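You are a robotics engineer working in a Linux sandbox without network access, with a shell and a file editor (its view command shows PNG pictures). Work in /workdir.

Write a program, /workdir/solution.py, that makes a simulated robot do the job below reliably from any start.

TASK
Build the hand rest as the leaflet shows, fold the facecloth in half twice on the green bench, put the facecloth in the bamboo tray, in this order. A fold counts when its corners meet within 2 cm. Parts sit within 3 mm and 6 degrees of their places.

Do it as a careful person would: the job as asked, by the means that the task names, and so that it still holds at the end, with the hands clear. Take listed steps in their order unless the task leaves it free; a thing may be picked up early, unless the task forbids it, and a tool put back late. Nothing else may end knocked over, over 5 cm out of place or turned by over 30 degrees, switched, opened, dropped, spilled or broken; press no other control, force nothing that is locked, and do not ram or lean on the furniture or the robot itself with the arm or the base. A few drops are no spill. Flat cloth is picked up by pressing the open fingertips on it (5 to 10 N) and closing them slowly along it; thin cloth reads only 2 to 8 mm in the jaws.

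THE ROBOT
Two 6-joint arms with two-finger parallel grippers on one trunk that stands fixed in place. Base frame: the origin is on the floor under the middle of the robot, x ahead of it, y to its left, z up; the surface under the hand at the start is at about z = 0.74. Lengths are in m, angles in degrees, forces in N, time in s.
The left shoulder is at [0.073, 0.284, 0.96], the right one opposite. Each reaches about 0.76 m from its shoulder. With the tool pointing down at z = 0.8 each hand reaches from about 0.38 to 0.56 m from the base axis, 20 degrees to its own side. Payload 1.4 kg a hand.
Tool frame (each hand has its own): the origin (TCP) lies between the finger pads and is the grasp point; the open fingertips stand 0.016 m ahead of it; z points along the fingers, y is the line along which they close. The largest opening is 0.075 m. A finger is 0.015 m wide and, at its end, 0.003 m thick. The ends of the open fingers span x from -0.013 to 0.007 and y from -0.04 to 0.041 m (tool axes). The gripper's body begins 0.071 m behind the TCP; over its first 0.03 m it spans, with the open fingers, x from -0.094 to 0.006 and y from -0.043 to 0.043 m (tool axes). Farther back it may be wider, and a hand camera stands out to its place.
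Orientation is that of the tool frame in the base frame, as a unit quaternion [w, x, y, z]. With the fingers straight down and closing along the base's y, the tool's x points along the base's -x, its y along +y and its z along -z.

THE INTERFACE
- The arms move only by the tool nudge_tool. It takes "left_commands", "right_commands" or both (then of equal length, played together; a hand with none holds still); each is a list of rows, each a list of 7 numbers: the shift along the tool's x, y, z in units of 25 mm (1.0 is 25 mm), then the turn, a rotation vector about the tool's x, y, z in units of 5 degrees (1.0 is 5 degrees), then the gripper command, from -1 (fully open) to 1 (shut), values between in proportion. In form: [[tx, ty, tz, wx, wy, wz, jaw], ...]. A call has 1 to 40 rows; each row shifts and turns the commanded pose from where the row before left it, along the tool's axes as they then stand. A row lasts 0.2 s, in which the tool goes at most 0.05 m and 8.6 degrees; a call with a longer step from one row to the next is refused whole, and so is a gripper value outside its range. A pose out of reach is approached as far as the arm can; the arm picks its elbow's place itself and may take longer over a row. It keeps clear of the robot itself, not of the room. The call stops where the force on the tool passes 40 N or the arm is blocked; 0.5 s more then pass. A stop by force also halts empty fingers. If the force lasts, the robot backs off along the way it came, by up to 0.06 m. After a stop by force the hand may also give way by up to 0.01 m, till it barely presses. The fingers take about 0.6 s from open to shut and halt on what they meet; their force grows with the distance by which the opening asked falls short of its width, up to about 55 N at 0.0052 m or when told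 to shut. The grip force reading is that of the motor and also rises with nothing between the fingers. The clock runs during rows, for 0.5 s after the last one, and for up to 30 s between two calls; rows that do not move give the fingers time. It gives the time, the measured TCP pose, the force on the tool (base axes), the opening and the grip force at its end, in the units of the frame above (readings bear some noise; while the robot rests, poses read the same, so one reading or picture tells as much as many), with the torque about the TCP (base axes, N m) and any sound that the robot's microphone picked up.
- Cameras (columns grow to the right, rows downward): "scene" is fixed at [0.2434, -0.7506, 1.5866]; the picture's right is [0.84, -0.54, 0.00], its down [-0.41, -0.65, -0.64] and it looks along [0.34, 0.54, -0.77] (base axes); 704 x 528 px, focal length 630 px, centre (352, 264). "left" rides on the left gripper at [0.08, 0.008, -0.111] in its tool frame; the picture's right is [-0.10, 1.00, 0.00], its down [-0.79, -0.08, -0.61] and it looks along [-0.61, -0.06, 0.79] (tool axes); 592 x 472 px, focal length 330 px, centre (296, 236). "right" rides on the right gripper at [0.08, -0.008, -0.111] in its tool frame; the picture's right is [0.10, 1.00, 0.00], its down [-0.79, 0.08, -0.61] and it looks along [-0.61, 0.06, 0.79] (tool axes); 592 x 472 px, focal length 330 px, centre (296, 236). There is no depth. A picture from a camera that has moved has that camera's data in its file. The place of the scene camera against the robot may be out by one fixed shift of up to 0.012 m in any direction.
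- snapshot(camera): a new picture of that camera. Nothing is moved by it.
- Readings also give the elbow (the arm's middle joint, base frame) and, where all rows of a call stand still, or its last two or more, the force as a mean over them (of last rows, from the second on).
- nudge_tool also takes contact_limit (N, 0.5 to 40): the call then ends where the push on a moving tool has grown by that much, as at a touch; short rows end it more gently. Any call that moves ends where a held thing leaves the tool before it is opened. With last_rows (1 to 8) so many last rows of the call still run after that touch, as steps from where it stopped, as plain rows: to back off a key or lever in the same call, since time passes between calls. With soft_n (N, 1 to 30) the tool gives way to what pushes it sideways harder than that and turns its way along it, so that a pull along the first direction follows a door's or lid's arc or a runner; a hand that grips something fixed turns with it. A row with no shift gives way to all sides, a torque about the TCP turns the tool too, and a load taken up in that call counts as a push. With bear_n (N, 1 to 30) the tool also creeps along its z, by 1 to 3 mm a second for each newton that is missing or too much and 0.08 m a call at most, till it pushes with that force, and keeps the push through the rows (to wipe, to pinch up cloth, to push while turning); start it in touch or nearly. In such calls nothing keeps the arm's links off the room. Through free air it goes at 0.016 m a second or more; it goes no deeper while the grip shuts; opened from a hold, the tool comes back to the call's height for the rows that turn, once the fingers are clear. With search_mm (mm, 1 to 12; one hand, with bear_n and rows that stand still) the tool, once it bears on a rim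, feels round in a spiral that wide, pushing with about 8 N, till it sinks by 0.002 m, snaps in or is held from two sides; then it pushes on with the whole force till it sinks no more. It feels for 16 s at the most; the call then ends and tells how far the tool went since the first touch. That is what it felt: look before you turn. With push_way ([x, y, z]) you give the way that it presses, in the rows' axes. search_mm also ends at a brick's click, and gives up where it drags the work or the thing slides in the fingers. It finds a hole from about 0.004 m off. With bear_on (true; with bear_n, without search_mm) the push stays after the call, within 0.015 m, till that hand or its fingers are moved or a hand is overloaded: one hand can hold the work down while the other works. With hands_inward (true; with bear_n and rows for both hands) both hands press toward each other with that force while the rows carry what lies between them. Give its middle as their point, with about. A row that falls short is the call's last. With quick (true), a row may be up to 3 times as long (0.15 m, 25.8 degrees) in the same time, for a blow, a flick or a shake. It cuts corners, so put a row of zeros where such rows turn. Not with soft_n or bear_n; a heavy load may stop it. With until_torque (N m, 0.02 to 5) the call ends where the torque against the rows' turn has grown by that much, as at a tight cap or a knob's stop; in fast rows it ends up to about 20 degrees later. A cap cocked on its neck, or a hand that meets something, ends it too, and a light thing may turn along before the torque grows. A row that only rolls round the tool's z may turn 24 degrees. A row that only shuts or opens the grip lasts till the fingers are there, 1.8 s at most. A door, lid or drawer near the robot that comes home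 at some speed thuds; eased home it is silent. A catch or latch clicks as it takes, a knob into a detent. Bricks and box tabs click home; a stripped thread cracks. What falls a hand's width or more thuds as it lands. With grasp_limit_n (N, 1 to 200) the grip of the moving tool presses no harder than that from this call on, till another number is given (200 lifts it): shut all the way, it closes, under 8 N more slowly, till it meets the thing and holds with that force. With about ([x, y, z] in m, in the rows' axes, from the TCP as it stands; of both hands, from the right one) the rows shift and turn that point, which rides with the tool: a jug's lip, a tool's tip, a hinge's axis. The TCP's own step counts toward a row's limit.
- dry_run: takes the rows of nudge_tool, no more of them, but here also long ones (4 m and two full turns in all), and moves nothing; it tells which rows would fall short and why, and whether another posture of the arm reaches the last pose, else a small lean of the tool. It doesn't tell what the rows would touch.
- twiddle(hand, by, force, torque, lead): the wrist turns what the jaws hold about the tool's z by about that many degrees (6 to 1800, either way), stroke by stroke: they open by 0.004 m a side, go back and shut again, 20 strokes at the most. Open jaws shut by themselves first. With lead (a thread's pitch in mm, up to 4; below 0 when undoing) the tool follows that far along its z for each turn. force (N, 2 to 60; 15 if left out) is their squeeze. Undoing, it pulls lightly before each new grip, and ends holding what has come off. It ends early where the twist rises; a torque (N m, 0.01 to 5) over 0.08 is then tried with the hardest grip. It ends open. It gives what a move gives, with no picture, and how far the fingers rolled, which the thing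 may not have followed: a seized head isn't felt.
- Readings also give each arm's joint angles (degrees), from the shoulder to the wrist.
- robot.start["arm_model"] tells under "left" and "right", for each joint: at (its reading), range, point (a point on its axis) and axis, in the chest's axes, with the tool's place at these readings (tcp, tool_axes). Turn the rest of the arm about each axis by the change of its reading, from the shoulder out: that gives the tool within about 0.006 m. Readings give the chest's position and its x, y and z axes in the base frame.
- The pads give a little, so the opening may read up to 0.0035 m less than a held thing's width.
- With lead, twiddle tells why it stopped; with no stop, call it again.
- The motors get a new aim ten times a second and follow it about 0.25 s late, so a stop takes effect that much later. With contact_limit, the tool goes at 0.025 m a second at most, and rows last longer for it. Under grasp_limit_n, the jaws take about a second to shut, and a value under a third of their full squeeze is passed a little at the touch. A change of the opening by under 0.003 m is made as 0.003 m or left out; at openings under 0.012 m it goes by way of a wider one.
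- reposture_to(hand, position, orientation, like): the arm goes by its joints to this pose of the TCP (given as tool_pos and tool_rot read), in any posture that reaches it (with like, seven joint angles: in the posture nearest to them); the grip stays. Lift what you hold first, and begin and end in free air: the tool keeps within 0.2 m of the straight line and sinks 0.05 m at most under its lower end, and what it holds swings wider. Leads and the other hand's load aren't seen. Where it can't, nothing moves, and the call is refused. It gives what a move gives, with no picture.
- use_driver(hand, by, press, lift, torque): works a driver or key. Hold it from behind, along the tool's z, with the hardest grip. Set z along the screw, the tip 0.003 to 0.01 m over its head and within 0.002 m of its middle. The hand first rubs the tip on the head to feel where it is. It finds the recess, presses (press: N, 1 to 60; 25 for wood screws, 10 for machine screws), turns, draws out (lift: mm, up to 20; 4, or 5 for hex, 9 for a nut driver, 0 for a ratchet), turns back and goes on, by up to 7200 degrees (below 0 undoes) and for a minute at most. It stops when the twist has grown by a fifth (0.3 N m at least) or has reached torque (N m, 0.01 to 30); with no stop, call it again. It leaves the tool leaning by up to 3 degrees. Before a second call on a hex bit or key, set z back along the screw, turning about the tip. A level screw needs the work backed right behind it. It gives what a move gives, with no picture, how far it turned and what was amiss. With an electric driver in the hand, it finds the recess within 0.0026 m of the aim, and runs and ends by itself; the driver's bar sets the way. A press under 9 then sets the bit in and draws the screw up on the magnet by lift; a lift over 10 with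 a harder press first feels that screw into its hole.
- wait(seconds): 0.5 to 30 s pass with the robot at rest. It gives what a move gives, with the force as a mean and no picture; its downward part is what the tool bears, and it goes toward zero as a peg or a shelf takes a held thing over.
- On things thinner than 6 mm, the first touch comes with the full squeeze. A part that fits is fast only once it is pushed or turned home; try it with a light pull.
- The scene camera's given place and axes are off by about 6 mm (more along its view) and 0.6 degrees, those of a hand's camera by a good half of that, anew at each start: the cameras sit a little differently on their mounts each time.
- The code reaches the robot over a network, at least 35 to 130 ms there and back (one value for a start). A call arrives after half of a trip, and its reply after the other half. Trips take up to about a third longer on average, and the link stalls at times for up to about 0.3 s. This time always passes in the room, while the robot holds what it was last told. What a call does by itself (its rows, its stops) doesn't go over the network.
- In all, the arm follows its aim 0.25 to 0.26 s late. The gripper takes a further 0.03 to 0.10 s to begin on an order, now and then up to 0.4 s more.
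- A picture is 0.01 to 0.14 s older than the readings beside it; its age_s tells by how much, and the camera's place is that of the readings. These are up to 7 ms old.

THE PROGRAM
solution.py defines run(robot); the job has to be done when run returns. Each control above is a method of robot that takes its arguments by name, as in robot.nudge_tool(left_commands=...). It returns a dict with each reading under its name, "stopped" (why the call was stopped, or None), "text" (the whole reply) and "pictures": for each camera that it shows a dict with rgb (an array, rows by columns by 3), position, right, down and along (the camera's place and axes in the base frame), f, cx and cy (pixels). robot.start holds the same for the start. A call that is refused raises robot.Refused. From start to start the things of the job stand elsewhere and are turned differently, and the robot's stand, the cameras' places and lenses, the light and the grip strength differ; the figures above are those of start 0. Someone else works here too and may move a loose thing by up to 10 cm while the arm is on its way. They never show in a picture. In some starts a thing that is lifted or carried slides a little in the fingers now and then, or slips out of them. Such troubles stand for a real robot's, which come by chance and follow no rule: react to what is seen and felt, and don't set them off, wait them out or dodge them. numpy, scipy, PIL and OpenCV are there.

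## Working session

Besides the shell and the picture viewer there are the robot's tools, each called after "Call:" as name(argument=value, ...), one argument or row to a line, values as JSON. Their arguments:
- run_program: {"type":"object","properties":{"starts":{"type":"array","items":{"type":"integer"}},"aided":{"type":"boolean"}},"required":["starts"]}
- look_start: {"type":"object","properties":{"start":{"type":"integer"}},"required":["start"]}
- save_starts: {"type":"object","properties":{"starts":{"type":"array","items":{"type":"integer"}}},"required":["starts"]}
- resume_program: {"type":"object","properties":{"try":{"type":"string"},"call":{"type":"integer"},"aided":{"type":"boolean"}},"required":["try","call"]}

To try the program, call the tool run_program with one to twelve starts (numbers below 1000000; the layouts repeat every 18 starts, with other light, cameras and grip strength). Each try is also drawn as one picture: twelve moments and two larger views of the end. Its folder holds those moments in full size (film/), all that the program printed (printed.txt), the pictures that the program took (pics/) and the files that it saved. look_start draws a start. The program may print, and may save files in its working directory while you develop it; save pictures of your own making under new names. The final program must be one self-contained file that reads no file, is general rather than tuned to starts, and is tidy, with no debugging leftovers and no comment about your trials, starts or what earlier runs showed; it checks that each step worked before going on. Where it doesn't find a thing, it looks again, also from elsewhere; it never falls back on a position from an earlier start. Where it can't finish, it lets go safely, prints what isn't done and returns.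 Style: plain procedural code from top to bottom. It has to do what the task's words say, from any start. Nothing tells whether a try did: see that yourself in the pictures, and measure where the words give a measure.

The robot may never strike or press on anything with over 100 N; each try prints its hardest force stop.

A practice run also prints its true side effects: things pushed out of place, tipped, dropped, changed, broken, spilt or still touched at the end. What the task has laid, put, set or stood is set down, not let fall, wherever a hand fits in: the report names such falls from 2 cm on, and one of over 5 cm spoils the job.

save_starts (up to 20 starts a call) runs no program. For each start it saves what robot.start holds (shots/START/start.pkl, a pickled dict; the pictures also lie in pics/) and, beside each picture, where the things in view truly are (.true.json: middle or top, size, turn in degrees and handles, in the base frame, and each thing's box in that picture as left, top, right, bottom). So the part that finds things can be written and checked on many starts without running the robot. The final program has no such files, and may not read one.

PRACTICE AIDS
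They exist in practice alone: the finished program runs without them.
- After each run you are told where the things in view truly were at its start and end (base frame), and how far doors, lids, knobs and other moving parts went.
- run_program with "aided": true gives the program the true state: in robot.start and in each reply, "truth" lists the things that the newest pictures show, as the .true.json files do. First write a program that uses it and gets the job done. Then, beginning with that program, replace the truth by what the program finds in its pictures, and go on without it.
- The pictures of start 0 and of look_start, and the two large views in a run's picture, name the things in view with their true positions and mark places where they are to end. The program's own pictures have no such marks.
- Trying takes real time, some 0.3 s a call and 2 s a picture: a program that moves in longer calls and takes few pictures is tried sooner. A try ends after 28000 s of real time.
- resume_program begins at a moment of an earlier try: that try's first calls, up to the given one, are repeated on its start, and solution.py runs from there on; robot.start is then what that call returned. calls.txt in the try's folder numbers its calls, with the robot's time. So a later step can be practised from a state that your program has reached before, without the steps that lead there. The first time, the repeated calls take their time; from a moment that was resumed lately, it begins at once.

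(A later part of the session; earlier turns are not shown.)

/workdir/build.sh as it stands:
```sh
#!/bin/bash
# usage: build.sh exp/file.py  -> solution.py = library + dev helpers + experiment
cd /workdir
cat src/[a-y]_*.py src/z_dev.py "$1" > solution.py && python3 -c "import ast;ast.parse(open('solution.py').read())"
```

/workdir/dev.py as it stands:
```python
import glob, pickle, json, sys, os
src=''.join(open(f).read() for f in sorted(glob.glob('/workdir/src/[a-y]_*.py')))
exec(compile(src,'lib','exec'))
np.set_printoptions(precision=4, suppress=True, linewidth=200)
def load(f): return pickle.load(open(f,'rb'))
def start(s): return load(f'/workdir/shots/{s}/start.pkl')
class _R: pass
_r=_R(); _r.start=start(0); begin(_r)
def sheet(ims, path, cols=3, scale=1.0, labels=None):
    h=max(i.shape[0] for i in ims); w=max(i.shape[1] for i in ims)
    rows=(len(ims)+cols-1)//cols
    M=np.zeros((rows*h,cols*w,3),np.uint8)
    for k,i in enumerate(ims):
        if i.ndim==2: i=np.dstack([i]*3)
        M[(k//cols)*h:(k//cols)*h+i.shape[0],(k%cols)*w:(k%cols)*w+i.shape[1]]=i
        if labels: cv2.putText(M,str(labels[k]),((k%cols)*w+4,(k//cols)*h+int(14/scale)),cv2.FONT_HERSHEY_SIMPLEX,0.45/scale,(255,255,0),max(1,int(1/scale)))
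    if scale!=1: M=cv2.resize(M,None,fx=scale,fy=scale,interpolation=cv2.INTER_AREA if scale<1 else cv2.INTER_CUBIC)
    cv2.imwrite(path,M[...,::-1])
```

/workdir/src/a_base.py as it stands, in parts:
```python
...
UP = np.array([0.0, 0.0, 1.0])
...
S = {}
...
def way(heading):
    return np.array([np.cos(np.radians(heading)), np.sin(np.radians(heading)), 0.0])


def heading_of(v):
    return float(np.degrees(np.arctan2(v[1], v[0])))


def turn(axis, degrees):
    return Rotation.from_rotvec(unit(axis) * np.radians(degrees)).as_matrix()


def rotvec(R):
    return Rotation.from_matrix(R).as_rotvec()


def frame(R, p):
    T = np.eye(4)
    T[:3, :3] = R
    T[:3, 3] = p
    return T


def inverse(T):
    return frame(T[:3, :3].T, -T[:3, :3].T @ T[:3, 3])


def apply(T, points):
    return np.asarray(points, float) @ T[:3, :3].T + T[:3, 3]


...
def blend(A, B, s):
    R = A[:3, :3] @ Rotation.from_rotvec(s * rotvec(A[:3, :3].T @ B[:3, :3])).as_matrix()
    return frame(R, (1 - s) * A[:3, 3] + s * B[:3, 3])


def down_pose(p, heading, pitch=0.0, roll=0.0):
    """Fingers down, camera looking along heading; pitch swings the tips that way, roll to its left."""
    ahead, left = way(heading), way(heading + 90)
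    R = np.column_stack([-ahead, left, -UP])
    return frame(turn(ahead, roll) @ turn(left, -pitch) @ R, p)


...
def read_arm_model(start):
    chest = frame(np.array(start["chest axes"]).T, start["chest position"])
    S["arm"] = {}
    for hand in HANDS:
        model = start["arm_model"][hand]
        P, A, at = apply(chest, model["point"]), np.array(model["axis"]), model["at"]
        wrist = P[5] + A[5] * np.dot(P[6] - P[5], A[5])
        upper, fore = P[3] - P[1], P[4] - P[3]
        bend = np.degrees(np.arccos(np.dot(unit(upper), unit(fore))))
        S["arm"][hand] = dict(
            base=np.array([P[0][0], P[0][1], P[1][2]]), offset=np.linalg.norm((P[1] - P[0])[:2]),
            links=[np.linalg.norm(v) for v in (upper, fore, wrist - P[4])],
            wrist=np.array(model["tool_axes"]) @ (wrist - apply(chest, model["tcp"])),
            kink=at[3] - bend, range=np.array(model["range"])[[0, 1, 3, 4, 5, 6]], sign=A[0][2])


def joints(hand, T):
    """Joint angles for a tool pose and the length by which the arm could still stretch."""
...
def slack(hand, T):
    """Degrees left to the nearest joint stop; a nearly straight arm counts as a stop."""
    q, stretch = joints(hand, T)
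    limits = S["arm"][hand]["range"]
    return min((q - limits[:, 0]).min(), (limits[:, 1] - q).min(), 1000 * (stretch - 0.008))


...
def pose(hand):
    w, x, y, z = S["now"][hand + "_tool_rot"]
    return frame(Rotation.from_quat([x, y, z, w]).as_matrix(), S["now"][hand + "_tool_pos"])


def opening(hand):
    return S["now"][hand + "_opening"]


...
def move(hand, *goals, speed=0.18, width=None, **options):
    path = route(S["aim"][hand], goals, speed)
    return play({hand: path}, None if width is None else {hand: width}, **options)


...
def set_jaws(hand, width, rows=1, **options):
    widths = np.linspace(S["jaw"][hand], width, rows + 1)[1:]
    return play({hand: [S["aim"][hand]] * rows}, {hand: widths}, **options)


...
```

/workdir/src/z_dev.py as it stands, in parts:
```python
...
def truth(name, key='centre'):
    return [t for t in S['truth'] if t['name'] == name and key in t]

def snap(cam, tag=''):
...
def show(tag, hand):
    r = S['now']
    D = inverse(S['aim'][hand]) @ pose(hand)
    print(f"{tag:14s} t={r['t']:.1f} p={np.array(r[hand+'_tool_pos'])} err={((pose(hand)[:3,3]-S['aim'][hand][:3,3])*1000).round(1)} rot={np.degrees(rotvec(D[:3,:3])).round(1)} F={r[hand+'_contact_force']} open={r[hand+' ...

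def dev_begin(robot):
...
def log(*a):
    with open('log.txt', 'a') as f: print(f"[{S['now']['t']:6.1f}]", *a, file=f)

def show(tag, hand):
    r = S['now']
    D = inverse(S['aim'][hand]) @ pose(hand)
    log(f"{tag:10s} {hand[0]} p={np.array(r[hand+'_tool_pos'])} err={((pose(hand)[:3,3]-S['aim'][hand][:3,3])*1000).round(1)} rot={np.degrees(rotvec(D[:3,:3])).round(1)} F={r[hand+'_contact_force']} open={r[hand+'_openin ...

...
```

View /workdir/pics/a.png

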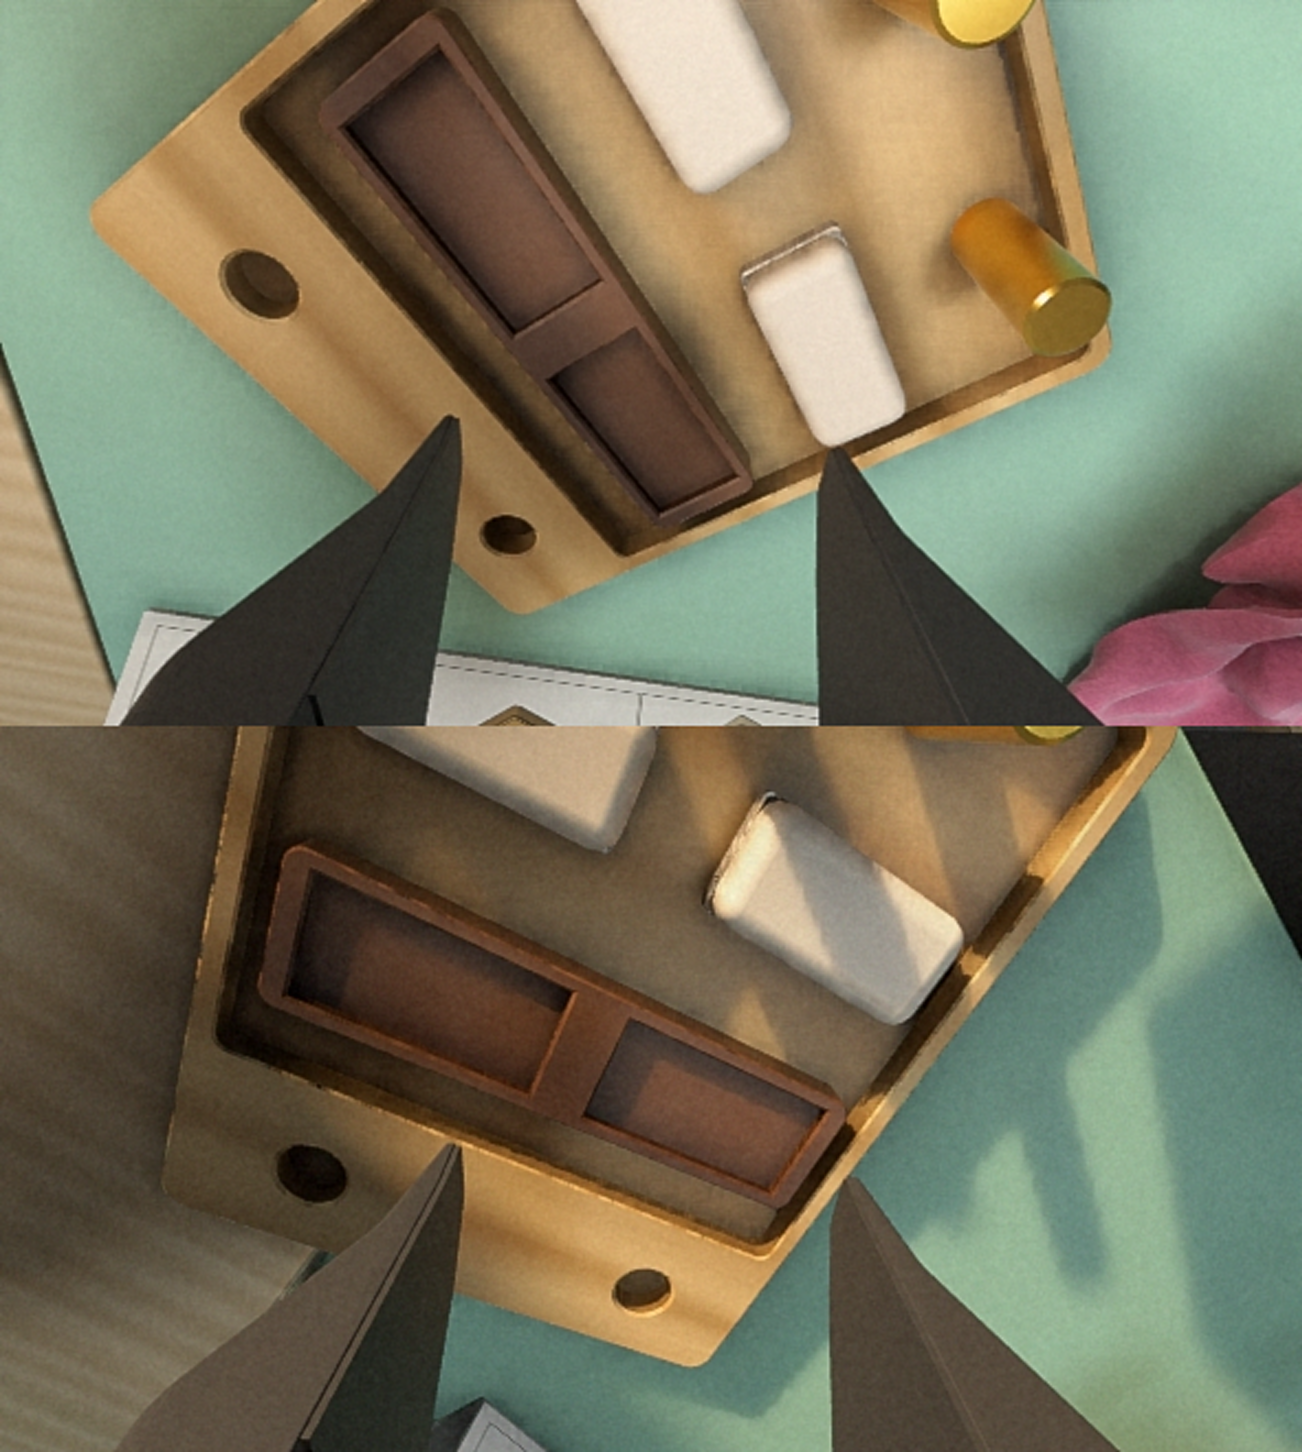

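```bash
cd /workdir; cat > src/b_edges.py <<'EOF'


# ---------------------------------------------------------------- pictures

# Outline of one finger in the tool frame (y counted outward from its pad) and of the gripper's body.
FINGER = np.array([[0.003, 0, 0.016], [-0.005, 0, 0.016], [0.003, 0.003, 0.016], [-0.005, 0.003, 0.016],
                   [0.003, 0.007, -0.008], [0.006, 0.000, -0.071], [0.006, 0.034, -0.071], [0.004, 0.025, -0.050],
                   [-0.066, 0, -0.060], [-0.066, 0.010, -0.060], [-0.018, 0, 0.0]])
PALM = np.array([[x, y, z] for x in (-0.094, 0.008) for y in (-0.048, 0.048) for z in (-0.068, -0.095)])


def view_of(picture, hand=None):
    """A picture with its camera; a hand's picture also has the mask of what its own gripper hides."""
    R = Rotation.from_matrix(np.column_stack([picture["right"], picture["down"], picture["along"]])).as_matrix()
    rgb = np.ascontiguousarray(picture["rgb"]).astype(np.uint8)
    smooth = cv2.GaussianBlur(rgb.astype(np.float32), (0, 0), 0.8)
    view = dict(rgb=rgb, log=np.log(smooth + 12), T=frame(R, picture["position"]), f=picture["f"],
                centre=np.array([picture["cx"], picture["cy"]]) - 0.5, hand=hand, free=np.ones(rgb.shape[:2], np.uint8))
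    if hand:
        view["read"] = pose(hand)
        view["mount"] = inverse(view["read"]) @ view["T"]
        view["opening"] = opening(hand)
    return view


def mask_gripper(view):
    own = dict(view, T=view["mount"])
    parts = [PALM] + [(FINGER + [0, view["opening"] / 2, 0]) * [1, side, 1] for side in (-1, 1)]
    hidden = np.zeros_like(view["free"])
    for points in parts:
        cv2.fillConvexPoly(hidden, cv2.convexHull(np.round(project(own, points)).astype(np.int32)), 1)
    view["free"] = 1 - cv2.dilate(hidden, np.ones((9, 9), np.uint8))


def project(view, points):
    c = apply(inverse(view["T"]), points)
    return view["centre"] + view["f"] * c[..., :2] / np.maximum(c[..., 2:], 0.01)


def on_plane(view, pixels, z):
    """Where the rays through these pixels meet the level plane at height z."""
    d = (np.asarray(pixels, float) - view["centre"]) / view["f"]
    rays = np.concatenate([d, np.ones_like(d[..., :1])], -1) @ view["T"][:3, :3].T
    return view["T"][:3, 3] + rays * ((z - view["T"][2, 3]) / np.minimum(rays[..., 2:], -1e-3))


def sample(image, pixels, nearest=False):
    pixels = np.asarray(pixels, np.float32)
    flat = pixels.reshape(-1, 2)
    padded = np.zeros((-(-max(len(flat), 1) // 1024) * 1024, 2), np.float32)
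    padded[:len(flat)] = np.clip(flat, -3000, 3000)
    out = cv2.remap(image, padded.reshape(-1, 1024, 2), None, cv2.INTER_NEAREST if nearest else cv2.INTER_LINEAR,
                    borderMode=cv2.BORDER_CONSTANT if nearest else cv2.BORDER_REPLICATE)
    return out.reshape((-1,) + image.shape[2:])[:len(flat)].reshape(pixels.shape[:-1] + image.shape[2:])


# ---------------------------------------------------------------- fitting shapes to edges

def ring(size, radius, z, centre=(0, 0), step=0.005):
    """Points round a rounded rectangle, with their outward normals."""
    a, b = size[0] / 2 - radius, size[1] / 2 - radius
    points, normals = [], []
    for k, (corner, length) in enumerate((((a, b), 2 * a), ((-a, b), 2 * b), ((-a, -b), 2 * a), ((a, -b), 2 * b))):
        count = int(round(radius * np.pi / 2 / step * 1.5))
        for angle in 90 * k + (np.arange(count) + 0.5) * 90 / max(count, 1):
            points.append(np.array([*corner, z]) + radius * way(angle))
            normals.append(way(angle))
        count = int(length / step)
        for s in (np.arange(count) + 0.5) * length / max(count, 1):
            points.append(np.array([*corner, z]) + radius * way(90 * k + 90) + s * way(90 * k + 180))
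            normals.append(way(90 * k + 90))
    return np.array(points) + [*centre, 0], np.array(normals)


def edge(outline, facing=0, bright=0):
    """Edge points of a ring. facing: the side of the wall that must face the camera (0: any); bright: the lighter side."""
    points, normals = outline
    return dict(p=points, n=normals, t=np.cross(UP, normals),
                facing=np.full(len(points), facing), bright=np.full(len(points), bright))


def join(*edges):
    return {key: np.concatenate([e[key] for e in edges]) for key in edges[0]}


def pick(edges, keep):
    return {key: value[keep] for key, value in edges.items()}


def behind(view, points, T, size, margin=0.002):
    """Which points the box with this middle and size hides from the camera."""
    local, eye = apply(inverse(T), points), apply(inverse(T), view["T"][:3, 3])
    half = np.array(size) / 2 + [margin, margin, 0]
    d = eye - local
    d[np.abs(d) < 1e-9] = 1e-9
    t0, t1 = (-half - local) / d, (half - local) / d
    return np.maximum(np.minimum(t0, t1).max(1), 0.004) < np.minimum(np.maximum(t0, t1).min(1), 1)


def seen_edges(view, edges, T, blockers):
    """The edge points in plain view: place, picture point, picture normal and lighter side."""
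    if callable(edges):
        edges = edges(apply(inverse(T), view["T"][:3, 3]))
    X = apply(T, edges["p"])
    to_eye = view["T"][:3, 3] - X
    normal = edges["n"] @ T[:3, :3].T
    facing = (to_eye * normal).sum(1) / np.linalg.norm(to_eye, axis=1) * edges["facing"]
    u = project(view, X)
    along = project(view, X + 0.001 * edges["t"] @ T[:3, :3].T) - u
    across = np.column_stack([along[:, 1], -along[:, 0]]) / np.maximum(np.linalg.norm(along, axis=1), 1e-9)[:, None]
    across *= np.where(((project(view, X + 0.001 * normal) - u) * across).sum(1) < 0, -1, 1)[:, None]
    keep = ((edges["facing"] == 0) | (facing > 0.1)) & (to_eye @ view["T"][:3, 2] < -0.03)
    for side in (-3, 3):
        keep &= sample(view["free"], u + side * across, nearest=True) > 0
    for B, size in blockers:
        keep &= ~behind(view, X, B, size)
    return X[keep], u[keep], across[keep], edges["bright"][keep]


def edge_strength(view, u, across, bright, reach):
    """Offsets along each normal and how much of an edge there is at each, from 0 to 1."""
    offsets = np.arange(-reach - 1, reach + 1.1, 0.5)
    along = np.column_stack([-across[:, 1], across[:, 0]])
    line = u[:, None] + offsets[None, :, None] * across[:, None]
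    profile = sum(sample(view["log"], line + s * along[:, None]) for s in (-2, -0.7, 0.7, 2)) / 4
    step = profile[:, 4:] - profile[:, :-4]
    light = step.mean(2)
    colour = np.linalg.norm(step - light[..., None], axis=2)
    light = np.where(light * bright[:, None] < 0, 0.3 * light, light)
    size = np.hypot(light, 2.0 * colour)
    crest = size / np.maximum(ndimage.maximum_filter1d(size, 7, axis=1), 1e-6)
    return offsets[2:-2], size ** 2 / (size ** 2 + 0.07 ** 2) * crest ** 8


def fit_edges(view, edges, T, spread, blockers=(), scales=(6, 4, 2.5, 1.5, 1.0), home=None, pivot=None):
    """Move a shape till its edges lie on the picture's. spread: how far each of its six freedoms (m, degrees,
    in its own axes) may be from home. Returns the pose, the share of edge points matched and their number."""
    home = T if home is None else home
    spread = np.array(spread, float) * [1, 1, 1, np.pi / 180, np.pi / 180, np.pi / 180] + 1e-7
    P = np.eye(4) if pivot is None else frame(np.eye(3), pivot)
    share, count = 0.0, 0
    for scale in scales:
        X, u, across, bright = seen_edges(view, edges, T, blockers)
        count = len(X)
        if count < 8:
            return T, 0.0, count
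        offsets, strength = edge_strength(view, u, across, bright, int(3 * scale + 2))
        F = T @ P
        local = apply(inverse(F), X)
        J = np.zeros((count, 6))
        for k, axis in enumerate(np.eye(3)):
            for column, motion in ((k, axis), (k + 3, np.cross(axis, local))):
                J[:, column] = ((project(view, apply(F, local + 1e-5 * motion)) - u) * across).sum(1) / 1e-5
        D = inverse(home @ P) @ F
        away = np.concatenate([D[:3, 3], rotvec(D[:3, :3])])
        x = np.zeros(6)
        for _ in range(8):
            weights = strength * np.exp(-0.5 * ((offsets - (J @ x)[:, None]) / scale) ** 2)
            total = weights.sum(1)
            target = (weights * offsets).sum(1) / np.maximum(total, 1e-9)
            w = total / (total + 0.6) / (3 * scale ** 2)
            x = np.linalg.solve(J.T @ (J * w[:, None]) + np.diag(spread ** -2), J.T @ (w * target) - away / spread ** 2)
        share = float((strength * (np.abs(offsets - (J @ x)[:, None]) < 1.0)).max(1).mean())
        T = F @ frame(Rotation.from_rotvec(x[3:]).as_matrix(), x[:3]) @ inverse(P)
    return T, share, count
EOF
cat > src/c_things.py <<'EOF'


# ---------------------------------------------------------------- the kit (each frame in the middle of its part)

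TRAY_SIZE = (0.235, 0.286, 0.022)
WELL_SIZE, WELL_MIDDLE, WELL_FLOOR = (0.216, 0.206), (0.0, -0.030), -0.004
HOLES = np.array([[-0.068, 0.108, 0.011], [0.068, 0.108, 0.011]])
HOLE_WIDTH = 0.026
SIZE = dict(leg=(0.024, 0.024, 0.070), bridge=(0.198, 0.050, 0.019), cushion=(0.080, 0.038, 0.024))
POCKET_SIZE, POCKET_X = (0.082, 0.040), 0.049

TRAY_EDGES = join(
    edge(ring(TRAY_SIZE[:2], 0.012, 0.0105)), edge(ring(TRAY_SIZE[:2], 0.012, -0.011), facing=1),
    edge(ring(WELL_SIZE, 0.006, 0.0105, WELL_MIDDLE), bright=1),
    *[edge(ring((HOLE_WIDTH, HOLE_WIDTH), HOLE_WIDTH / 2, 0.0105, hole[:2]), bright=1) for hole in HOLES])
EOF
cat >> dev.py <<'EOF'
def tframe(t): return frame(turn(UP,t['yaw']), t['centre'])
def things(r,name): return [t for t in r['truth'] if t['name']==name and 'centre' in t]
def rview(r):
    S['now']=r['now']; h=r['cam'] if r['cam']!='scene' else None
    v=view_of(r['pic'],h)
    if h: mask_gripper(v)
    return v
def draw(v, items, k=2, rows=None, mask=False):
    im=cv2.resize(v['rgb'],None,fx=k,fy=k,interpolation=cv2.INTER_CUBIC)
    if mask:
        cs,_=cv2.findContours(cv2.resize(v['free'],None,fx=k,fy=k,interpolation=cv2.INTER_NEAREST),cv2.RETR_LIST,cv2.CHAIN_APPROX_NONE); cv2.drawContours(im,cs,-1,(255,0,255),1)
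    for it in items:
        X,u,a,b=seen_edges(v,it[0],it[1],it[2] if len(it)>2 else [])
        for q in u: cv2.circle(im,tuple(np.round(((q+0.5)*k-0.5)*16).astype(int)),int(16*max(1,k/2)),it[3] if len(it)>3 else (0,60,255),-1,cv2.LINE_AA,4)
    return im[:int(rows*k)] if rows else im
NAME={'brass leg':'leg','walnut bridge':'bridge','wrist cushion':'cushion'}
EOF
python3 - <<'EOF'
exec(open('/workdir/dev.py').read())
ims=[]
for s in [0,4,7,13]:
  for f in sorted(glob.glob(f'runs/003_start{s}/snap*right*pkl')):
    r=load(f); v=rview(r); T0=tframe(things(r,'bamboo tray')[0])
    rel=[(inverse(T0)@tframe(t),SIZE[NAME[t['name']]]) for t in r['truth'] if t['name'] in NAME]
    best=None
    piv=apply(inverse(T0),v['read'][:3,3])
    for dx in (-3,0,3):
     for dy in (-3,0,3):
      P=frame(np.eye(3),v['read'][:3,3]); T=P@frame(turn([1,0,0],dx)@turn([0,1,0],dy),[0,0,0])@inverse(P)@T0
      for sc in [(10,7,5),(4,2.5,1.5,1,1)]:
        T,sh,n=fit_edges(v,TRAY_EDGES,T,[.01,.01,.01,4,4,4],[(T@a,b) for a,b in rel],scales=sc,home=T0,pivot=piv)
      if best is None or sh>best[1]: best=(T,sh,n)
    T,sh,n=best
    true=T0@inverse(T)@v['read']
    print(s,round(sh,2),n,'dp',((true[:3,3]-v['read'][:3,3])*1000).round(1),'drot(base)',np.degrees(rotvec(true[:3,:3]@v['read'][:3,:3].T)).round(1),'tool',np.degrees(rotvec(v['read'][:3,:3].T@true[:3,:3])).round(1))
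    ims.append(draw(v,[(TRAY_EDGES,T,[(T@a,b) for a,b in rel])],1.5,mask=True))
sheet([ims[i] for i in (0,7,8,13)],'pics/a.png',2)
EOF
```

```text
0 0.82 248 dp [ 0.7  5.2 -1.1] drot(base) [0.8 1.2 4.3] tool [-0.5  1.4 -4.3]
0 0.87 179 dp [-3.7  4.2  6.4] drot(base) [1.3 1.3 4. ] tool [-1.8 -0.  -4. ]
0 0.8 261 dp [-3.4  5.1 -2.4] drot(base) [0.6 0.9 4.4] tool [ 0.7  1.6 -4.2]
0 0.72 277 dp [-1.   3.9 -2.5] drot(base) [-0.5  2.   3.9] tool [-0.5  1.8 -4. ]
4 0.88 199 dp [ 2.1 -0.1 -4.3] drot(base) [ 2.2  1.2 -1.5] tool [-2.4  0.6  1.5]
4 0.75 242 dp [4.6 3.9 0.6] drot(base) [-0.1  2.4 -0.6] tool [-2.3  0.8  0.6]
4 0.84 252 dp [-0.2 -2.8 -2.2] drot(base) [ 2.5  0.4 -0.7] tool [-1.4  1.9  1.1]
4 0.86 192 dp [ 2.9  0.8 -3.4] drot(base) [ 2.2  1.5 -0.2] tool [-2.3  1.   1. ]
7 0.82 274 dp [-2.1  5.8 -0.8] drot(base) [ 0.4 -3.2  0.7] tool [ 0.1 -3.2 -0.7]
7 0.86 238 dp [-5.1  0.8 -1. ] drot(base) [ 1.4 -3.7  0.6] tool [ 2.9 -2.7 -0.6]
7 0.85 217 dp [-2.   1.8  1.6] drot(base) [ 0.2 -3.6  1. ] tool [-2.9 -1.9 -1.4]
7 0.82 296 dp [-2.2  0.5  2.6] drot(base) [ 0.8 -3.2  0.9] tool [-0.6 -3.3 -0.8]
13 0.72 268 dp [2.9 9.8 3.4] drot(base) [ 2.   5.1 -0.3] tool [0.  5.5 0.3]
13 0.72 274 dp [ 5.8 -7.   5.1] drot(base) [3.4 7.1 1. ] tool [-7.   3.6 -1. ]
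13 0.79 194 dp [ 3.1 12.5 -9.7] drot(base) [ 3.6  3.4 -0.4] tool [2.9 3.8 1.1]
13 0.6 288 dp [-12.9   3.8  -6.8] drot(base) [ 4.2 -1.5 -0.4] tool [-4.   0.2  1.9]
```

View /workdir/pics/a.png

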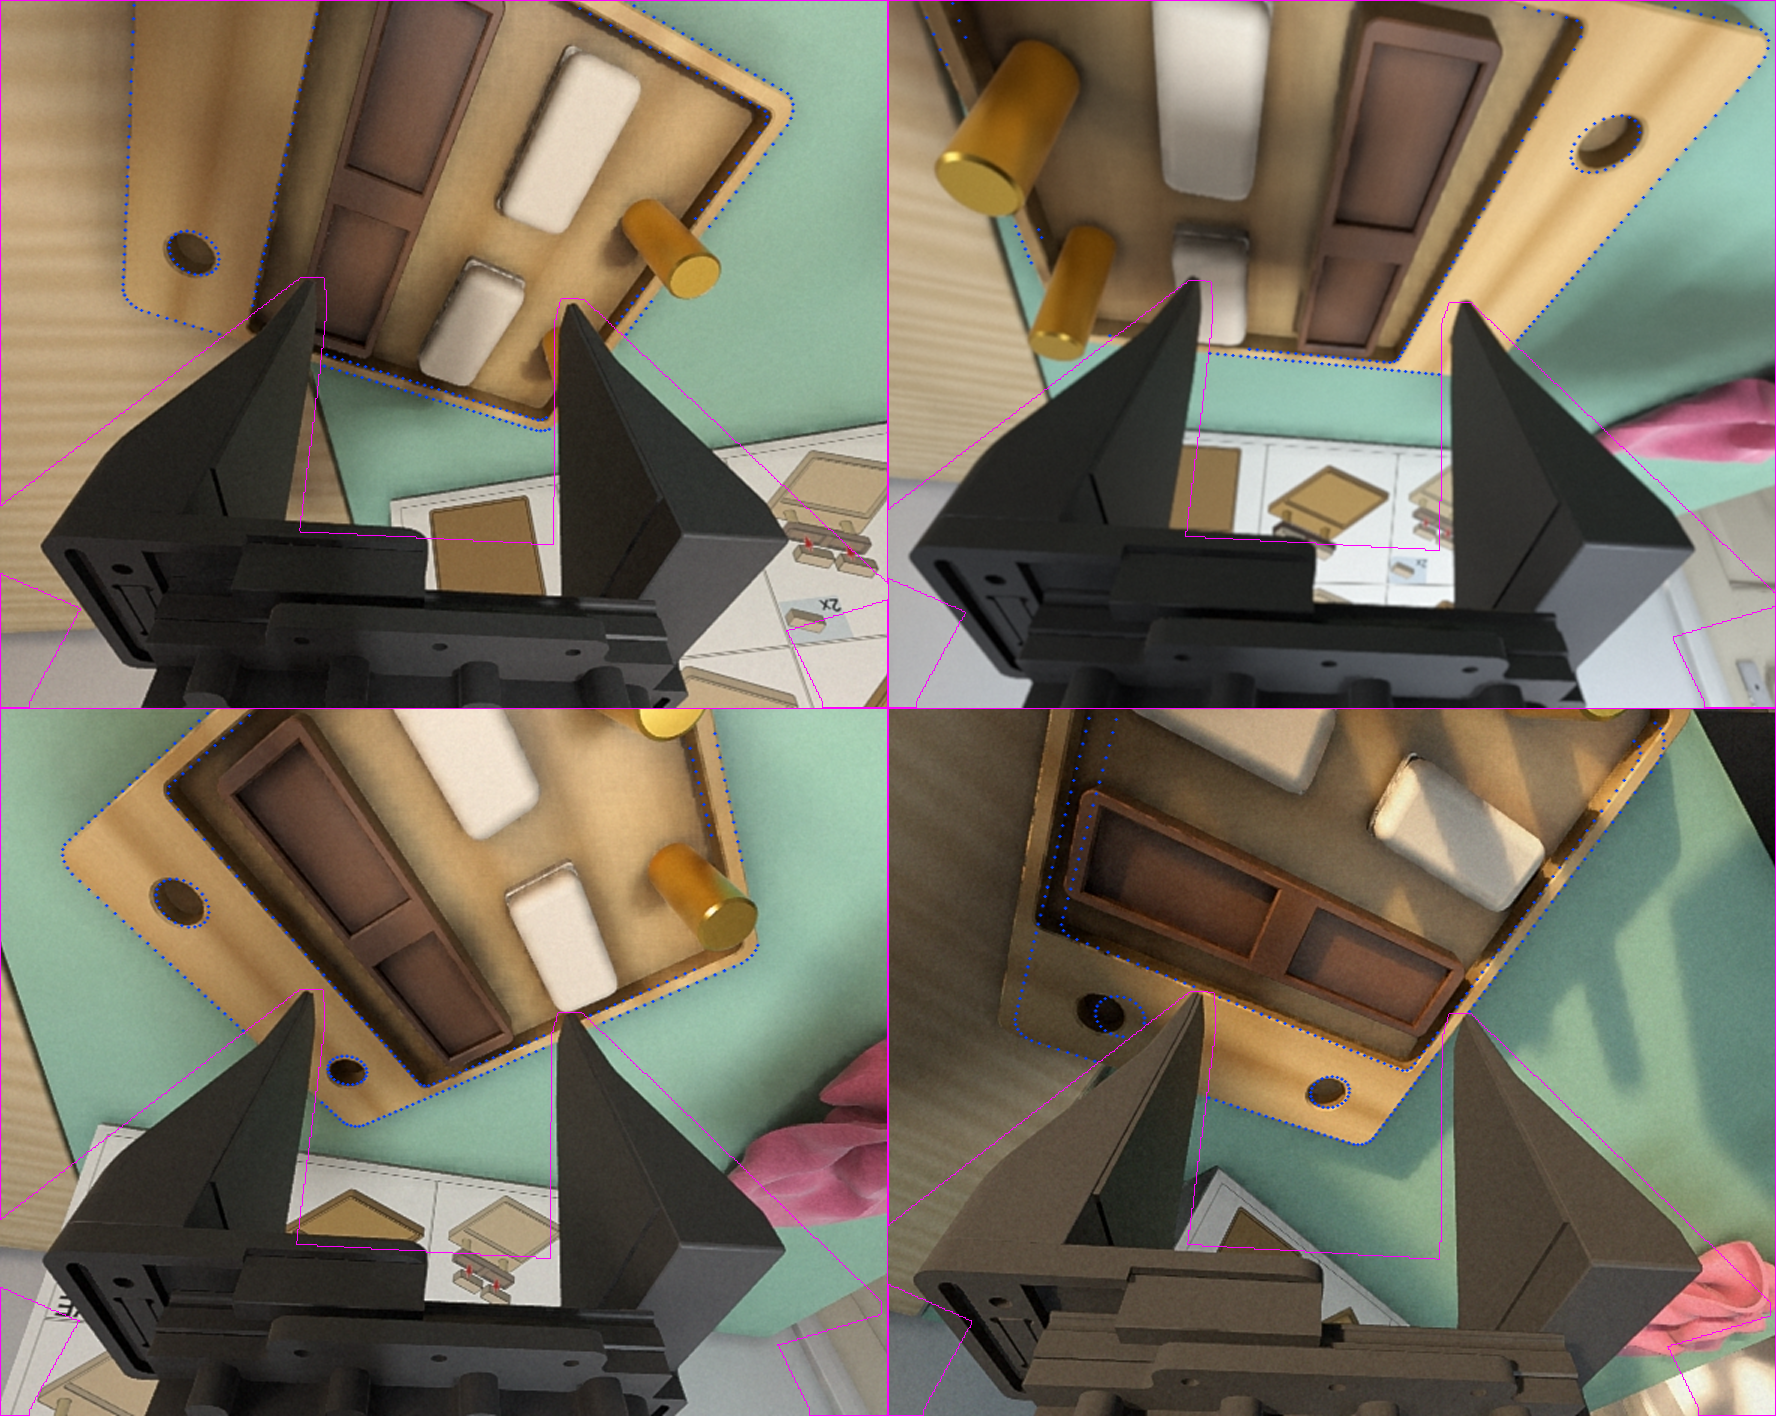

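```bash
cd /workdir; cat > exp/e4.py <<'EOF'

def run(robot):
    dev_begin(robot)
    t = truth('bamboo tray')[0]; T0 = frame(turn(UP, t['yaw']), t['centre'])
    rng = np.random.default_rng(int(1000 * T0[0, 3]))
    for h in ('right', 'left'):
        v = view_of(robot.start['pictures'][h]); S['now'] = dict(S['now'])
        mount = inverse(frame(Rotation.from_quat(np.roll(robot.start[h + '_tool_rot'], -1)).as_matrix(), robot.start[h + '_tool_pos'])) @ v['T']
        v.update(mount=mount, opening=0.075); mask_gripper(v)
        b = S['arm'][h]['base']; goals = []
        while len(goals) < (14 if h == 'right' else 8):
            p = T0[:3, 3] + [rng.uniform(-0.25, 0.12), rng.uniform(-0.2, 0.35), 0]; p[2] = rng.uniform(0.87, 1.12)
            az = heading_of(p - b)
            T = down_pose(p, az + rng.uniform(-105, 105))
            T[:3, :3] = turn(way(az - 90), rng.uniform(-5, 35)) @ turn(way(az), rng.uniform(-25, 25)) @ T[:3, :3]
            if slack(h, T) < 6 or p[0] < 0.25 or p[0] > 0.52: continue
            n = len(seen_edges(dict(v, T=T @ mount), TRAY_EDGES, T0, [])[0])
            if n > (290 if p[2] > 0.93 else 230): goals.append(T)
        goals.sort(key=lambda T: joints(h, T)[0][5])
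        for T in goals:
            A = S['aim'][h]
            if min(slack(h, blend(A, T, s)) for s in np.linspace(0, 1, 9)) < 0 or abs(joints(h, A)[0][5] - joints(h, T)[0][5]) > 150:
                move(h, down_pose(b * [1, 1, 0] + [0.25, 0, 0.97], 0))
            move(h, T); show('look', h); snap(h, 'look')
        move(h, down_pose(b * [1, 1, 0] + [0.25, 0, 0.97], 0))
        if h == 'right':
            move(h, down_pose(b * [1, 1, 0] + [0.12, -0.25, 0.97], -60))
        for w in (0.05, 0.025, 0.0):
            set_jaws(h, w, 3); snap(h, 'jaws')
EOF
./build.sh exp/e4.py
```

```text
(no output)
```

Call:
run_program(
  starts=[1,5,8,10,13,16],
  aided=true,
)

```text
start 1: the program ran to its end; ended at 83 s after 59 calls; force stops 0; side effects: none; picture: runs/006_start1/film.png
truly, at the start (base frame, m): walnut bridge middle [0.42, -0.159, 0.756], turned 22.0 degrees; brass leg middle [0.424, -0.308, 0.782], turned -159.0 degrees; brass leg middle [0.508, -0.276, 0.782], turned -159.0 degrees; wrist cushion middle [0.394, -0.251, 0.759], turned 19.0 degrees; wrist cushion middle [0.501, -0.21, 0.759], turned 23.0 degrees; facecloth middle [0.492, 0.267, 0.756], its own corners [[0.464, 0.291, 0.743], [0.378, 0.243, 0.75], [0.595, 0.233, 0.743], [0.546, 0.401, 0.745]], 43% lying open; green bench top [0.527, 0.047, 0.74], turned -90.0 degrees; bamboo tray top [0.44, -0.211, 0.747], turned 21.0 degrees; bamboo tray middle [0.429, -0.182, 0.751], turned 21.0 degrees
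truly, at the end (base frame, m): walnut bridge middle [0.42, -0.159, 0.756], turned 22.0 degrees; brass leg middle [0.424, -0.308, 0.782], turned -159.0 degrees; brass leg middle [0.508, -0.276, 0.782], turned -159.0 degrees; wrist cushion middle [0.394, -0.251, 0.759], turned 19.0 degrees; wrist cushion middle [0.501, -0.21, 0.759], turned 23.0 degrees; facecloth middle [0.492, 0.267, 0.756], its own corners [[0.464, 0.291, 0.743], [0.378, 0.243, 0.75], [0.595, 0.233, 0.743], [0.546, 0.401, 0.745]], 43% lying open; green bench top [0.527, 0.047, 0.74], turned -90.0 degrees

start 5: the program ran to its end; ended at 73 s after 59 calls; force stops 0; side effects: none; picture: runs/006_start5/film.png
truly, at the start (base frame, m): walnut bridge middle [0.429, -0.225, 0.756], turned -25.0 degrees; brass leg middle [0.322, -0.329, 0.782], turned 154.0 degrees; brass leg middle [0.403, -0.369, 0.782], turned 154.0 degrees; wrist cushion middle [0.344, -0.269, 0.759], turned -28.0 degrees; wrist cushion middle [0.446, -0.319, 0.759], turned -24.0 degrees; facecloth middle [0.455, 0.301, 0.755], its own corners [[0.412, 0.362, 0.743], [0.335, 0.263, 0.753], [0.56, 0.239, 0.743], [0.562, 0.43, 0.746]], 49% lying open; green bench top [0.577, 0.097, 0.74], turned -90.0 degrees; bamboo tray top [0.404, -0.275, 0.747], turned -26.0 degrees; bamboo tray middle [0.417, -0.247, 0.751], turned -26.0 degrees
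truly, at the end (base frame, m): walnut bridge middle [0.429, -0.225, 0.756], turned -25.0 degrees; brass leg middle [0.322, -0.329, 0.782], turned 154.0 degrees; brass leg middle [0.403, -0.369, 0.782], turned 154.0 degrees; wrist cushion middle [0.344, -0.269, 0.759], turned -28.0 degrees; wrist cushion middle [0.446, -0.319, 0.759], turned -24.0 degrees; facecloth middle [0.455, 0.301, 0.755], its own corners [[0.412, 0.362, 0.743], [0.335, 0.263, 0.753], [0.56, 0.239, 0.743], [0.562, 0.43, 0.746]], 49% lying open; green bench top [0.577, 0.097, 0.74], turned -90.0 degrees; bamboo tray top [0.404, -0.275, 0.747], turned -26.0 degrees

start 8: the program ran to its end; ended at 76 s after 59 calls; force stops 0; side effects: none; picture: runs/006_start8/film.png
truly, at the start (base frame, m): walnut bridge middle [0.418, -0.187, 0.756], turned -96.0 degrees; brass leg middle [0.284, -0.12, 0.782], turned 83.0 degrees; brass leg middle [0.273, -0.209, 0.782], turned 83.0 degrees; wrist cushion middle [0.348, -0.121, 0.759], turned -99.0 degrees; wrist cushion middle [0.334, -0.234, 0.759], turned -95.0 degrees; facecloth middle [0.488, 0.209, 0.756], its own corners [[0.442, 0.292, 0.743], [0.362, 0.186, 0.757], [0.592, 0.112, 0.743], [0.598, 0.328, 0.746]], 47% lying open; green bench top [0.577, 0.047, 0.74], turned -90.0 degrees; bamboo tray top [0.362, -0.18, 0.747], turned -97.0 degrees; bamboo tray middle [0.393, -0.184, 0.751], turned -97.0 degrees
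truly, at the end (base frame, m): walnut bridge middle [0.418, -0.187, 0.756], turned -96.0 degrees; brass leg middle [0.284, -0.12, 0.782], turned 83.0 degrees; brass leg middle [0.273, -0.209, 0.782], turned 83.0 degrees; wrist cushion middle [0.348, -0.121, 0.759], turned -99.0 degrees; wrist cushion middle [0.334, -0.234, 0.759], turned -95.0 degrees; facecloth middle [0.488, 0.209, 0.756], its own corners [[0.442, 0.292, 0.743], [0.362, 0.186, 0.757], [0.592, 0.112, 0.743], [0.598, 0.328, 0.746]], 47% lying open; green bench top [0.577, 0.047, 0.74], turned -90.0 degrees; bamboo tray top [0.362, -0.18, 0.747], turned -97.0 degrees

start 10: the program ran to its end; ended at 76 s after 59 calls; force stops 0; side effects: none; picture: runs/006_start10/film.png
truly, at the start (base frame, m): walnut bridge middle [0.435, -0.245, 0.756], turned 166.0 degrees; brass leg middle [0.521, -0.122, 0.782], turned -15.0 degrees; brass leg middle [0.434, -0.098, 0.782], turned -15.0 degrees; wrist cushion middle [0.511, -0.186, 0.759], turned 163.0 degrees; wrist cushion middle [0.401, -0.156, 0.759], turned 167.0 degrees; facecloth middle [0.57, 0.23, 0.756], its own corners [[0.535, 0.302, 0.743], [0.443, 0.211, 0.754], [0.668, 0.152, 0.743], [0.678, 0.354, 0.745]], 48% lying open; green bench top [0.627, -0.003, 0.74], turned -90.0 degrees; bamboo tray top [0.45, -0.191, 0.747], turned 165.0 degrees; bamboo tray middle [0.442, -0.221, 0.751], turned 165.0 degrees
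truly, at the end (base frame, m): walnut bridge middle [0.435, -0.245, 0.756], turned 166.0 degrees; brass leg middle [0.521, -0.122, 0.782], turned -15.0 degrees; brass leg middle [0.434, -0.098, 0.782], turned -15.0 degrees; wrist cushion middle [0.511, -0.186, 0.759], turned 163.0 degrees; wrist cushion middle [0.401, -0.156, 0.759], turned 167.0 degrees; facecloth middle [0.57, 0.23, 0.756], its own corners [[0.535, 0.302, 0.743], [0.443, 0.211, 0.754], [0.668, 0.152, 0.743], [0.678, 0.354, 0.745]], 48% lying open; green bench top [0.627, -0.003, 0.74], turned -90.0 degrees; bamboo tray top [0.45, -0.191, 0.747], turned 165.0 degrees

start 13: the program ran to its end; ended at 72 s after 59 calls; force stops 0; side effects: none; picture: runs/006_start13/film.png
truly, at the start (base frame, m): walnut bridge middle [0.37, -0.413, 0.756], turned -75.0 degrees; brass leg middle [0.221, -0.399, 0.782], turned 104.0 degrees; brass leg middle [0.242, -0.486, 0.782], turned 104.0 degrees; wrist cushion middle [0.281, -0.377, 0.759], turned -78.0 degrees; wrist cushion middle [0.308, -0.487, 0.759], turned -74.0 degrees; facecloth middle [0.428, 0.211, 0.756], its own corners [[0.361, 0.252, 0.743], [0.33, 0.128, 0.755], [0.55, 0.196, 0.743], [0.456, 0.372, 0.746]], 48% lying open; green bench top [0.528, -0.003, 0.74], turned -90.0 degrees; bamboo tray top [0.315, -0.427, 0.747], turned -76.0 degrees; bamboo tray middle [0.345, -0.42, 0.751], turned -76.0 degrees; hand rest leaflet middle [0.699, -0.156, 0.873], turned -106.0 degrees
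truly, at the end (base frame, m): walnut bridge middle [0.37, -0.413, 0.756], turned -75.0 degrees; brass leg middle [0.221, -0.399, 0.782], turned 104.0 degrees; brass leg middle [0.242, -0.486, 0.782], turned 104.0 degrees; wrist cushion middle [0.281, -0.377, 0.759], turned -78.0 degrees; wrist cushion middle [0.308, -0.487, 0.759], turned -74.0 degrees; facecloth middle [0.428, 0.211, 0.756], its own corners [[0.361, 0.252, 0.743], [0.33, 0.128, 0.755], [0.55, 0.196, 0.743], [0.456, 0.372, 0.746]], 48% lying open; green bench top [0.528, -0.003, 0.74], turned -90.0 degrees; bamboo tray top [0.315, -0.427, 0.747], turned -76.0 degrees; bamboo tray middle [0.345, -0.42, 0.751], turned -76.0 degrees

start 16: the program ran to its end; ended at 82 s after 59 calls; force stops 0; side effects: none; picture: runs/006_start16/film.png
truly, at the start (base frame, m): walnut bridge middle [0.487, -0.28, 0.756], turned 0.0 degrees; brass leg middle [0.434, -0.42, 0.782], turned 179.0 degrees; brass leg middle [0.524, -0.422, 0.782], turned 179.0 degrees; wrist cushion middle [0.429, -0.356, 0.759], turned -3.0 degrees; wrist cushion middle [0.542, -0.358, 0.759], turned 1.0 degrees; facecloth middle [0.58, 0.101, 0.755], its own corners [[0.522, 0.155, 0.743], [0.469, 0.034, 0.752], [0.7, 0.062, 0.743], [0.654, 0.25, 0.746]], 48% lying open; green bench top [0.577, -0.053, 0.74], turned -90.0 degrees; bamboo tray top [0.486, -0.336, 0.747], turned -1.0 degrees; bamboo tray middle [0.487, -0.305, 0.751], turned -1.0 degrees
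truly, at the end (base frame, m): walnut bridge middle [0.487, -0.28, 0.756], turned 0.0 degrees; brass leg middle [0.434, -0.42, 0.782], turned 179.0 degrees; wrist cushion middle [0.429, -0.356, 0.759], turned -3.0 degrees; wrist cushion middle [0.542, -0.358, 0.759], turned 1.0 degrees; facecloth middle [0.58, 0.101, 0.755], its own corners [[0.522, 0.155, 0.743], [0.469, 0.034, 0.752], [0.7, 0.062, 0.743], [0.654, 0.25, 0.746]], 48% lying open; green bench top [0.577, -0.053, 0.74], turned -90.0 degrees; bamboo tray top [0.486, -0.336, 0.747], turned -1.0 degrees
```

```bash
cd /workdir; ls -la --time-style=full-iso runs/006_*/log.txt runs/006_*/film.png | cut -c 40-
```

```text
1-01 00:00:00.000000000 +0000 runs/006_start1/film.png
2-27 19:03:18.284716456 +0000 runs/006_start1/log.txt
1-01 00:00:00.000000000 +0000 runs/006_start10/film.png
2-27 19:03:13.436716251 +0000 runs/006_start10/log.txt
1-01 00:00:00.000000000 +0000 runs/006_start13/film.png
2-27 19:03:20.336716542 +0000 runs/006_start13/log.txt
1-01 00:00:00.000000000 +0000 runs/006_start16/film.png
2-27 19:03:20.684716557 +0000 runs/006_start16/log.txt
1-01 00:00:00.000000000 +0000 runs/006_start5/film.png
2-27 19:03:13.480716253 +0000 runs/006_start5/log.txt
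1-01 00:00:00.000000000 +0000 runs/006_start8/film.png
2-27 19:03:19.532716508 +0000 runs/006_start8/log.txt
```

```bash
cd /workdir; cat > exp/dims.py <<'EOF'
exec(open('/workdir/dev.py').read())
def edges(P):
    return join(edge(ring((P['W'],P['L']),P['r'],0.0105)), edge(ring((0.235,0.286),P['r'],-0.011),facing=1),
     edge(ring((P['w'],P['y1']-P['y0']),P['ri'],0.0105,(0,(P['y0']+P['y1'])/2)),bright=1),
     *[edge(ring((P['d'],P['d']),P['d']/2,0.0105,(s*P['hx'],P['hy'])),bright=1) for s in (-1,1)])
P=dict(W=0.235,L=0.286,r=0.010,w=0.221,y0=-0.136,y1=0.076,ri=0.004,d=0.026,hx=0.070,hy=0.110)
E=edges(P); data=[]
for f in sorted(glob.glob('runs/006_start*/snap*look*pkl')):
    r=load(f); v=rview(r); s=int(f.split('start')[1].split('/')[0])
    tr=[t for t in json.load(open(f'shots/{s}/pics/000_scene.true.json'))['things']]
    if not things(r,'bamboo tray'): continue
    T0=tframe(things(r,'bamboo tray')[0])
    rel=[(inverse(T0)@tframe(t),SIZE[NAME[t['name']]]) for t in tr if t['name'] in NAME]
    best=None; piv=apply(inverse(T0),v['read'][:3,3]); Pv=frame(np.eye(3),v['read'][:3,3])
    for dx in (-3,0,3):
     for dy in (-3,0,3):
      for dz in (-2,2):
        T=Pv@frame(turn([1,0,0],dx)@turn([0,1,0],dy)@turn(UP,dz),[0,0,0])@inverse(Pv)@T0
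        T,sh,n=fit_edges(v,E,T,[.006,.006,.006,4,4,4],[(T@a,b) for a,b in rel],scales=(8,5,3,2,1.3,1),home=T0,pivot=piv)
        if best is None or sh>best[1]: best=(T,sh,n)
    data.append(dict(f=f,s=s,T=best[0],T0=T0,sh=best[1],rel=rel,hand=r['cam']))
print(np.round([d['sh'] for d in data],2))
good=[d for d in data if d['sh']>0.8 and d['hand']=='right']
V={d['f']:rview(load(d['f'])) for d in good[::2]}; good=good[::2]
def score(P):
    E=edges(P); tot=0
    for d in good:
        v=V[d['f']]; B=[(d['T']@a,b) for a,b in d['rel']]
        T,sh,n=fit_edges(v,E,d['T'],[.006,.006,.006,4,4,4],B,scales=(1.5,1)); d['T2']=T
        X,u,a,b=seen_edges(v,E,T,B); o,st=edge_strength(v,u,a,b,3); tot+=(st*np.exp(-o**2/0.8)).max(1).mean()
    return tot/len(good)
b=score(P)
for step in (0.001,0.0005,0.0005,0.00025):
    for k in P:
        for sg in (1,-1):
            while True:
                Q=dict(P); Q[k]+=sg*step*(3 if k[0]=='r' else 1)
                if Q[k]<=0 and k[0]=='r': break
                sc=score(Q)
                if sc>b: b=sc;P=Q
                else: break
    score(P)
    for d in good: d['T']=d['T2']
    print(round(b,3),{k:round(x,4) for k,x in P.items()})
pickle.dump(data,open('exp/trayfits.pkl','wb'))
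EOF
time python3 exp/dims.py
```

```text
[0.85 0.82 0.81 0.9  0.8  0.76 0.76 0.78 0.78 0.84 0.96 0.82 0.8  0.95 0.75 0.79 0.82 0.91 0.85 0.86 0.76 0.86 0.9  0.83 0.79 0.78 0.85 0.81 0.81 0.75 0.86 0.81 0.88 0.85 0.82 0.93 0.83 0.85 0.88
 0.87 0.79 0.82 0.84 0.91 0.63 0.56 0.8  0.58 0.52 0.55 0.65 0.82 0.76 0.69 0.75 0.72 0.86 0.78 0.91 0.76 0.79 0.94 0.75 0.75 0.88 0.82 0.77 0.75 0.75 0.79 0.76 0.75 0.78 0.7  0.77 0.88 0.79 0.78
 0.73 0.83 0.78 0.81 0.74 0.77 0.84 0.9  0.81 0.86 0.78 0.9  0.79 0.76 0.72 0.82 0.84 0.74 0.84 0.76 0.74 0.81 0.83 0.82 0.77 0.78 0.76 0.68 0.77 0.79 0.83 0.85 0.9  0.79 0.84 0.89 0.84 0.82 0.8
 0.8  0.8  0.8  0.79 0.81 0.86 0.78 0.85 0.93 0.84 0.86 0.86 0.87 0.85 0.87]
0.836 {'W': 0.238, 'L': 0.29, 'r': 0.013, 'w': 0.221, 'y0': -0.136, 'y1': 0.074, 'ri': 0.007, 'd': 0.023, 'hx': 0.07, 'hy': 0.111}
0.863 {'W': 0.2375, 'L': 0.2885, 'r': 0.0115, 'w': 0.2205, 'y0': -0.136, 'y1': 0.074, 'ri': 0.007, 'd': 0.024, 'hx': 0.07, 'hy': 0.111}
0.87 {'W': 0.237, 'L': 0.2885, 'r': 0.0115, 'w': 0.22, 'y0': -0.136, 'y1': 0.074, 'ri': 0.0055, 'd': 0.024, 'hx': 0.07, 'hy': 0.111}
0.873 {'W': 0.2367, 'L': 0.2887, 'r': 0.0115, 'w': 0.22, 'y0': -0.136, 'y1': 0.074, 'ri': 0.0062, 'd': 0.024, 'hx': 0.07, 'hy': 0.1108}
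real	1m19.834s
user	1m19.461s
sys	0m0.185s
```

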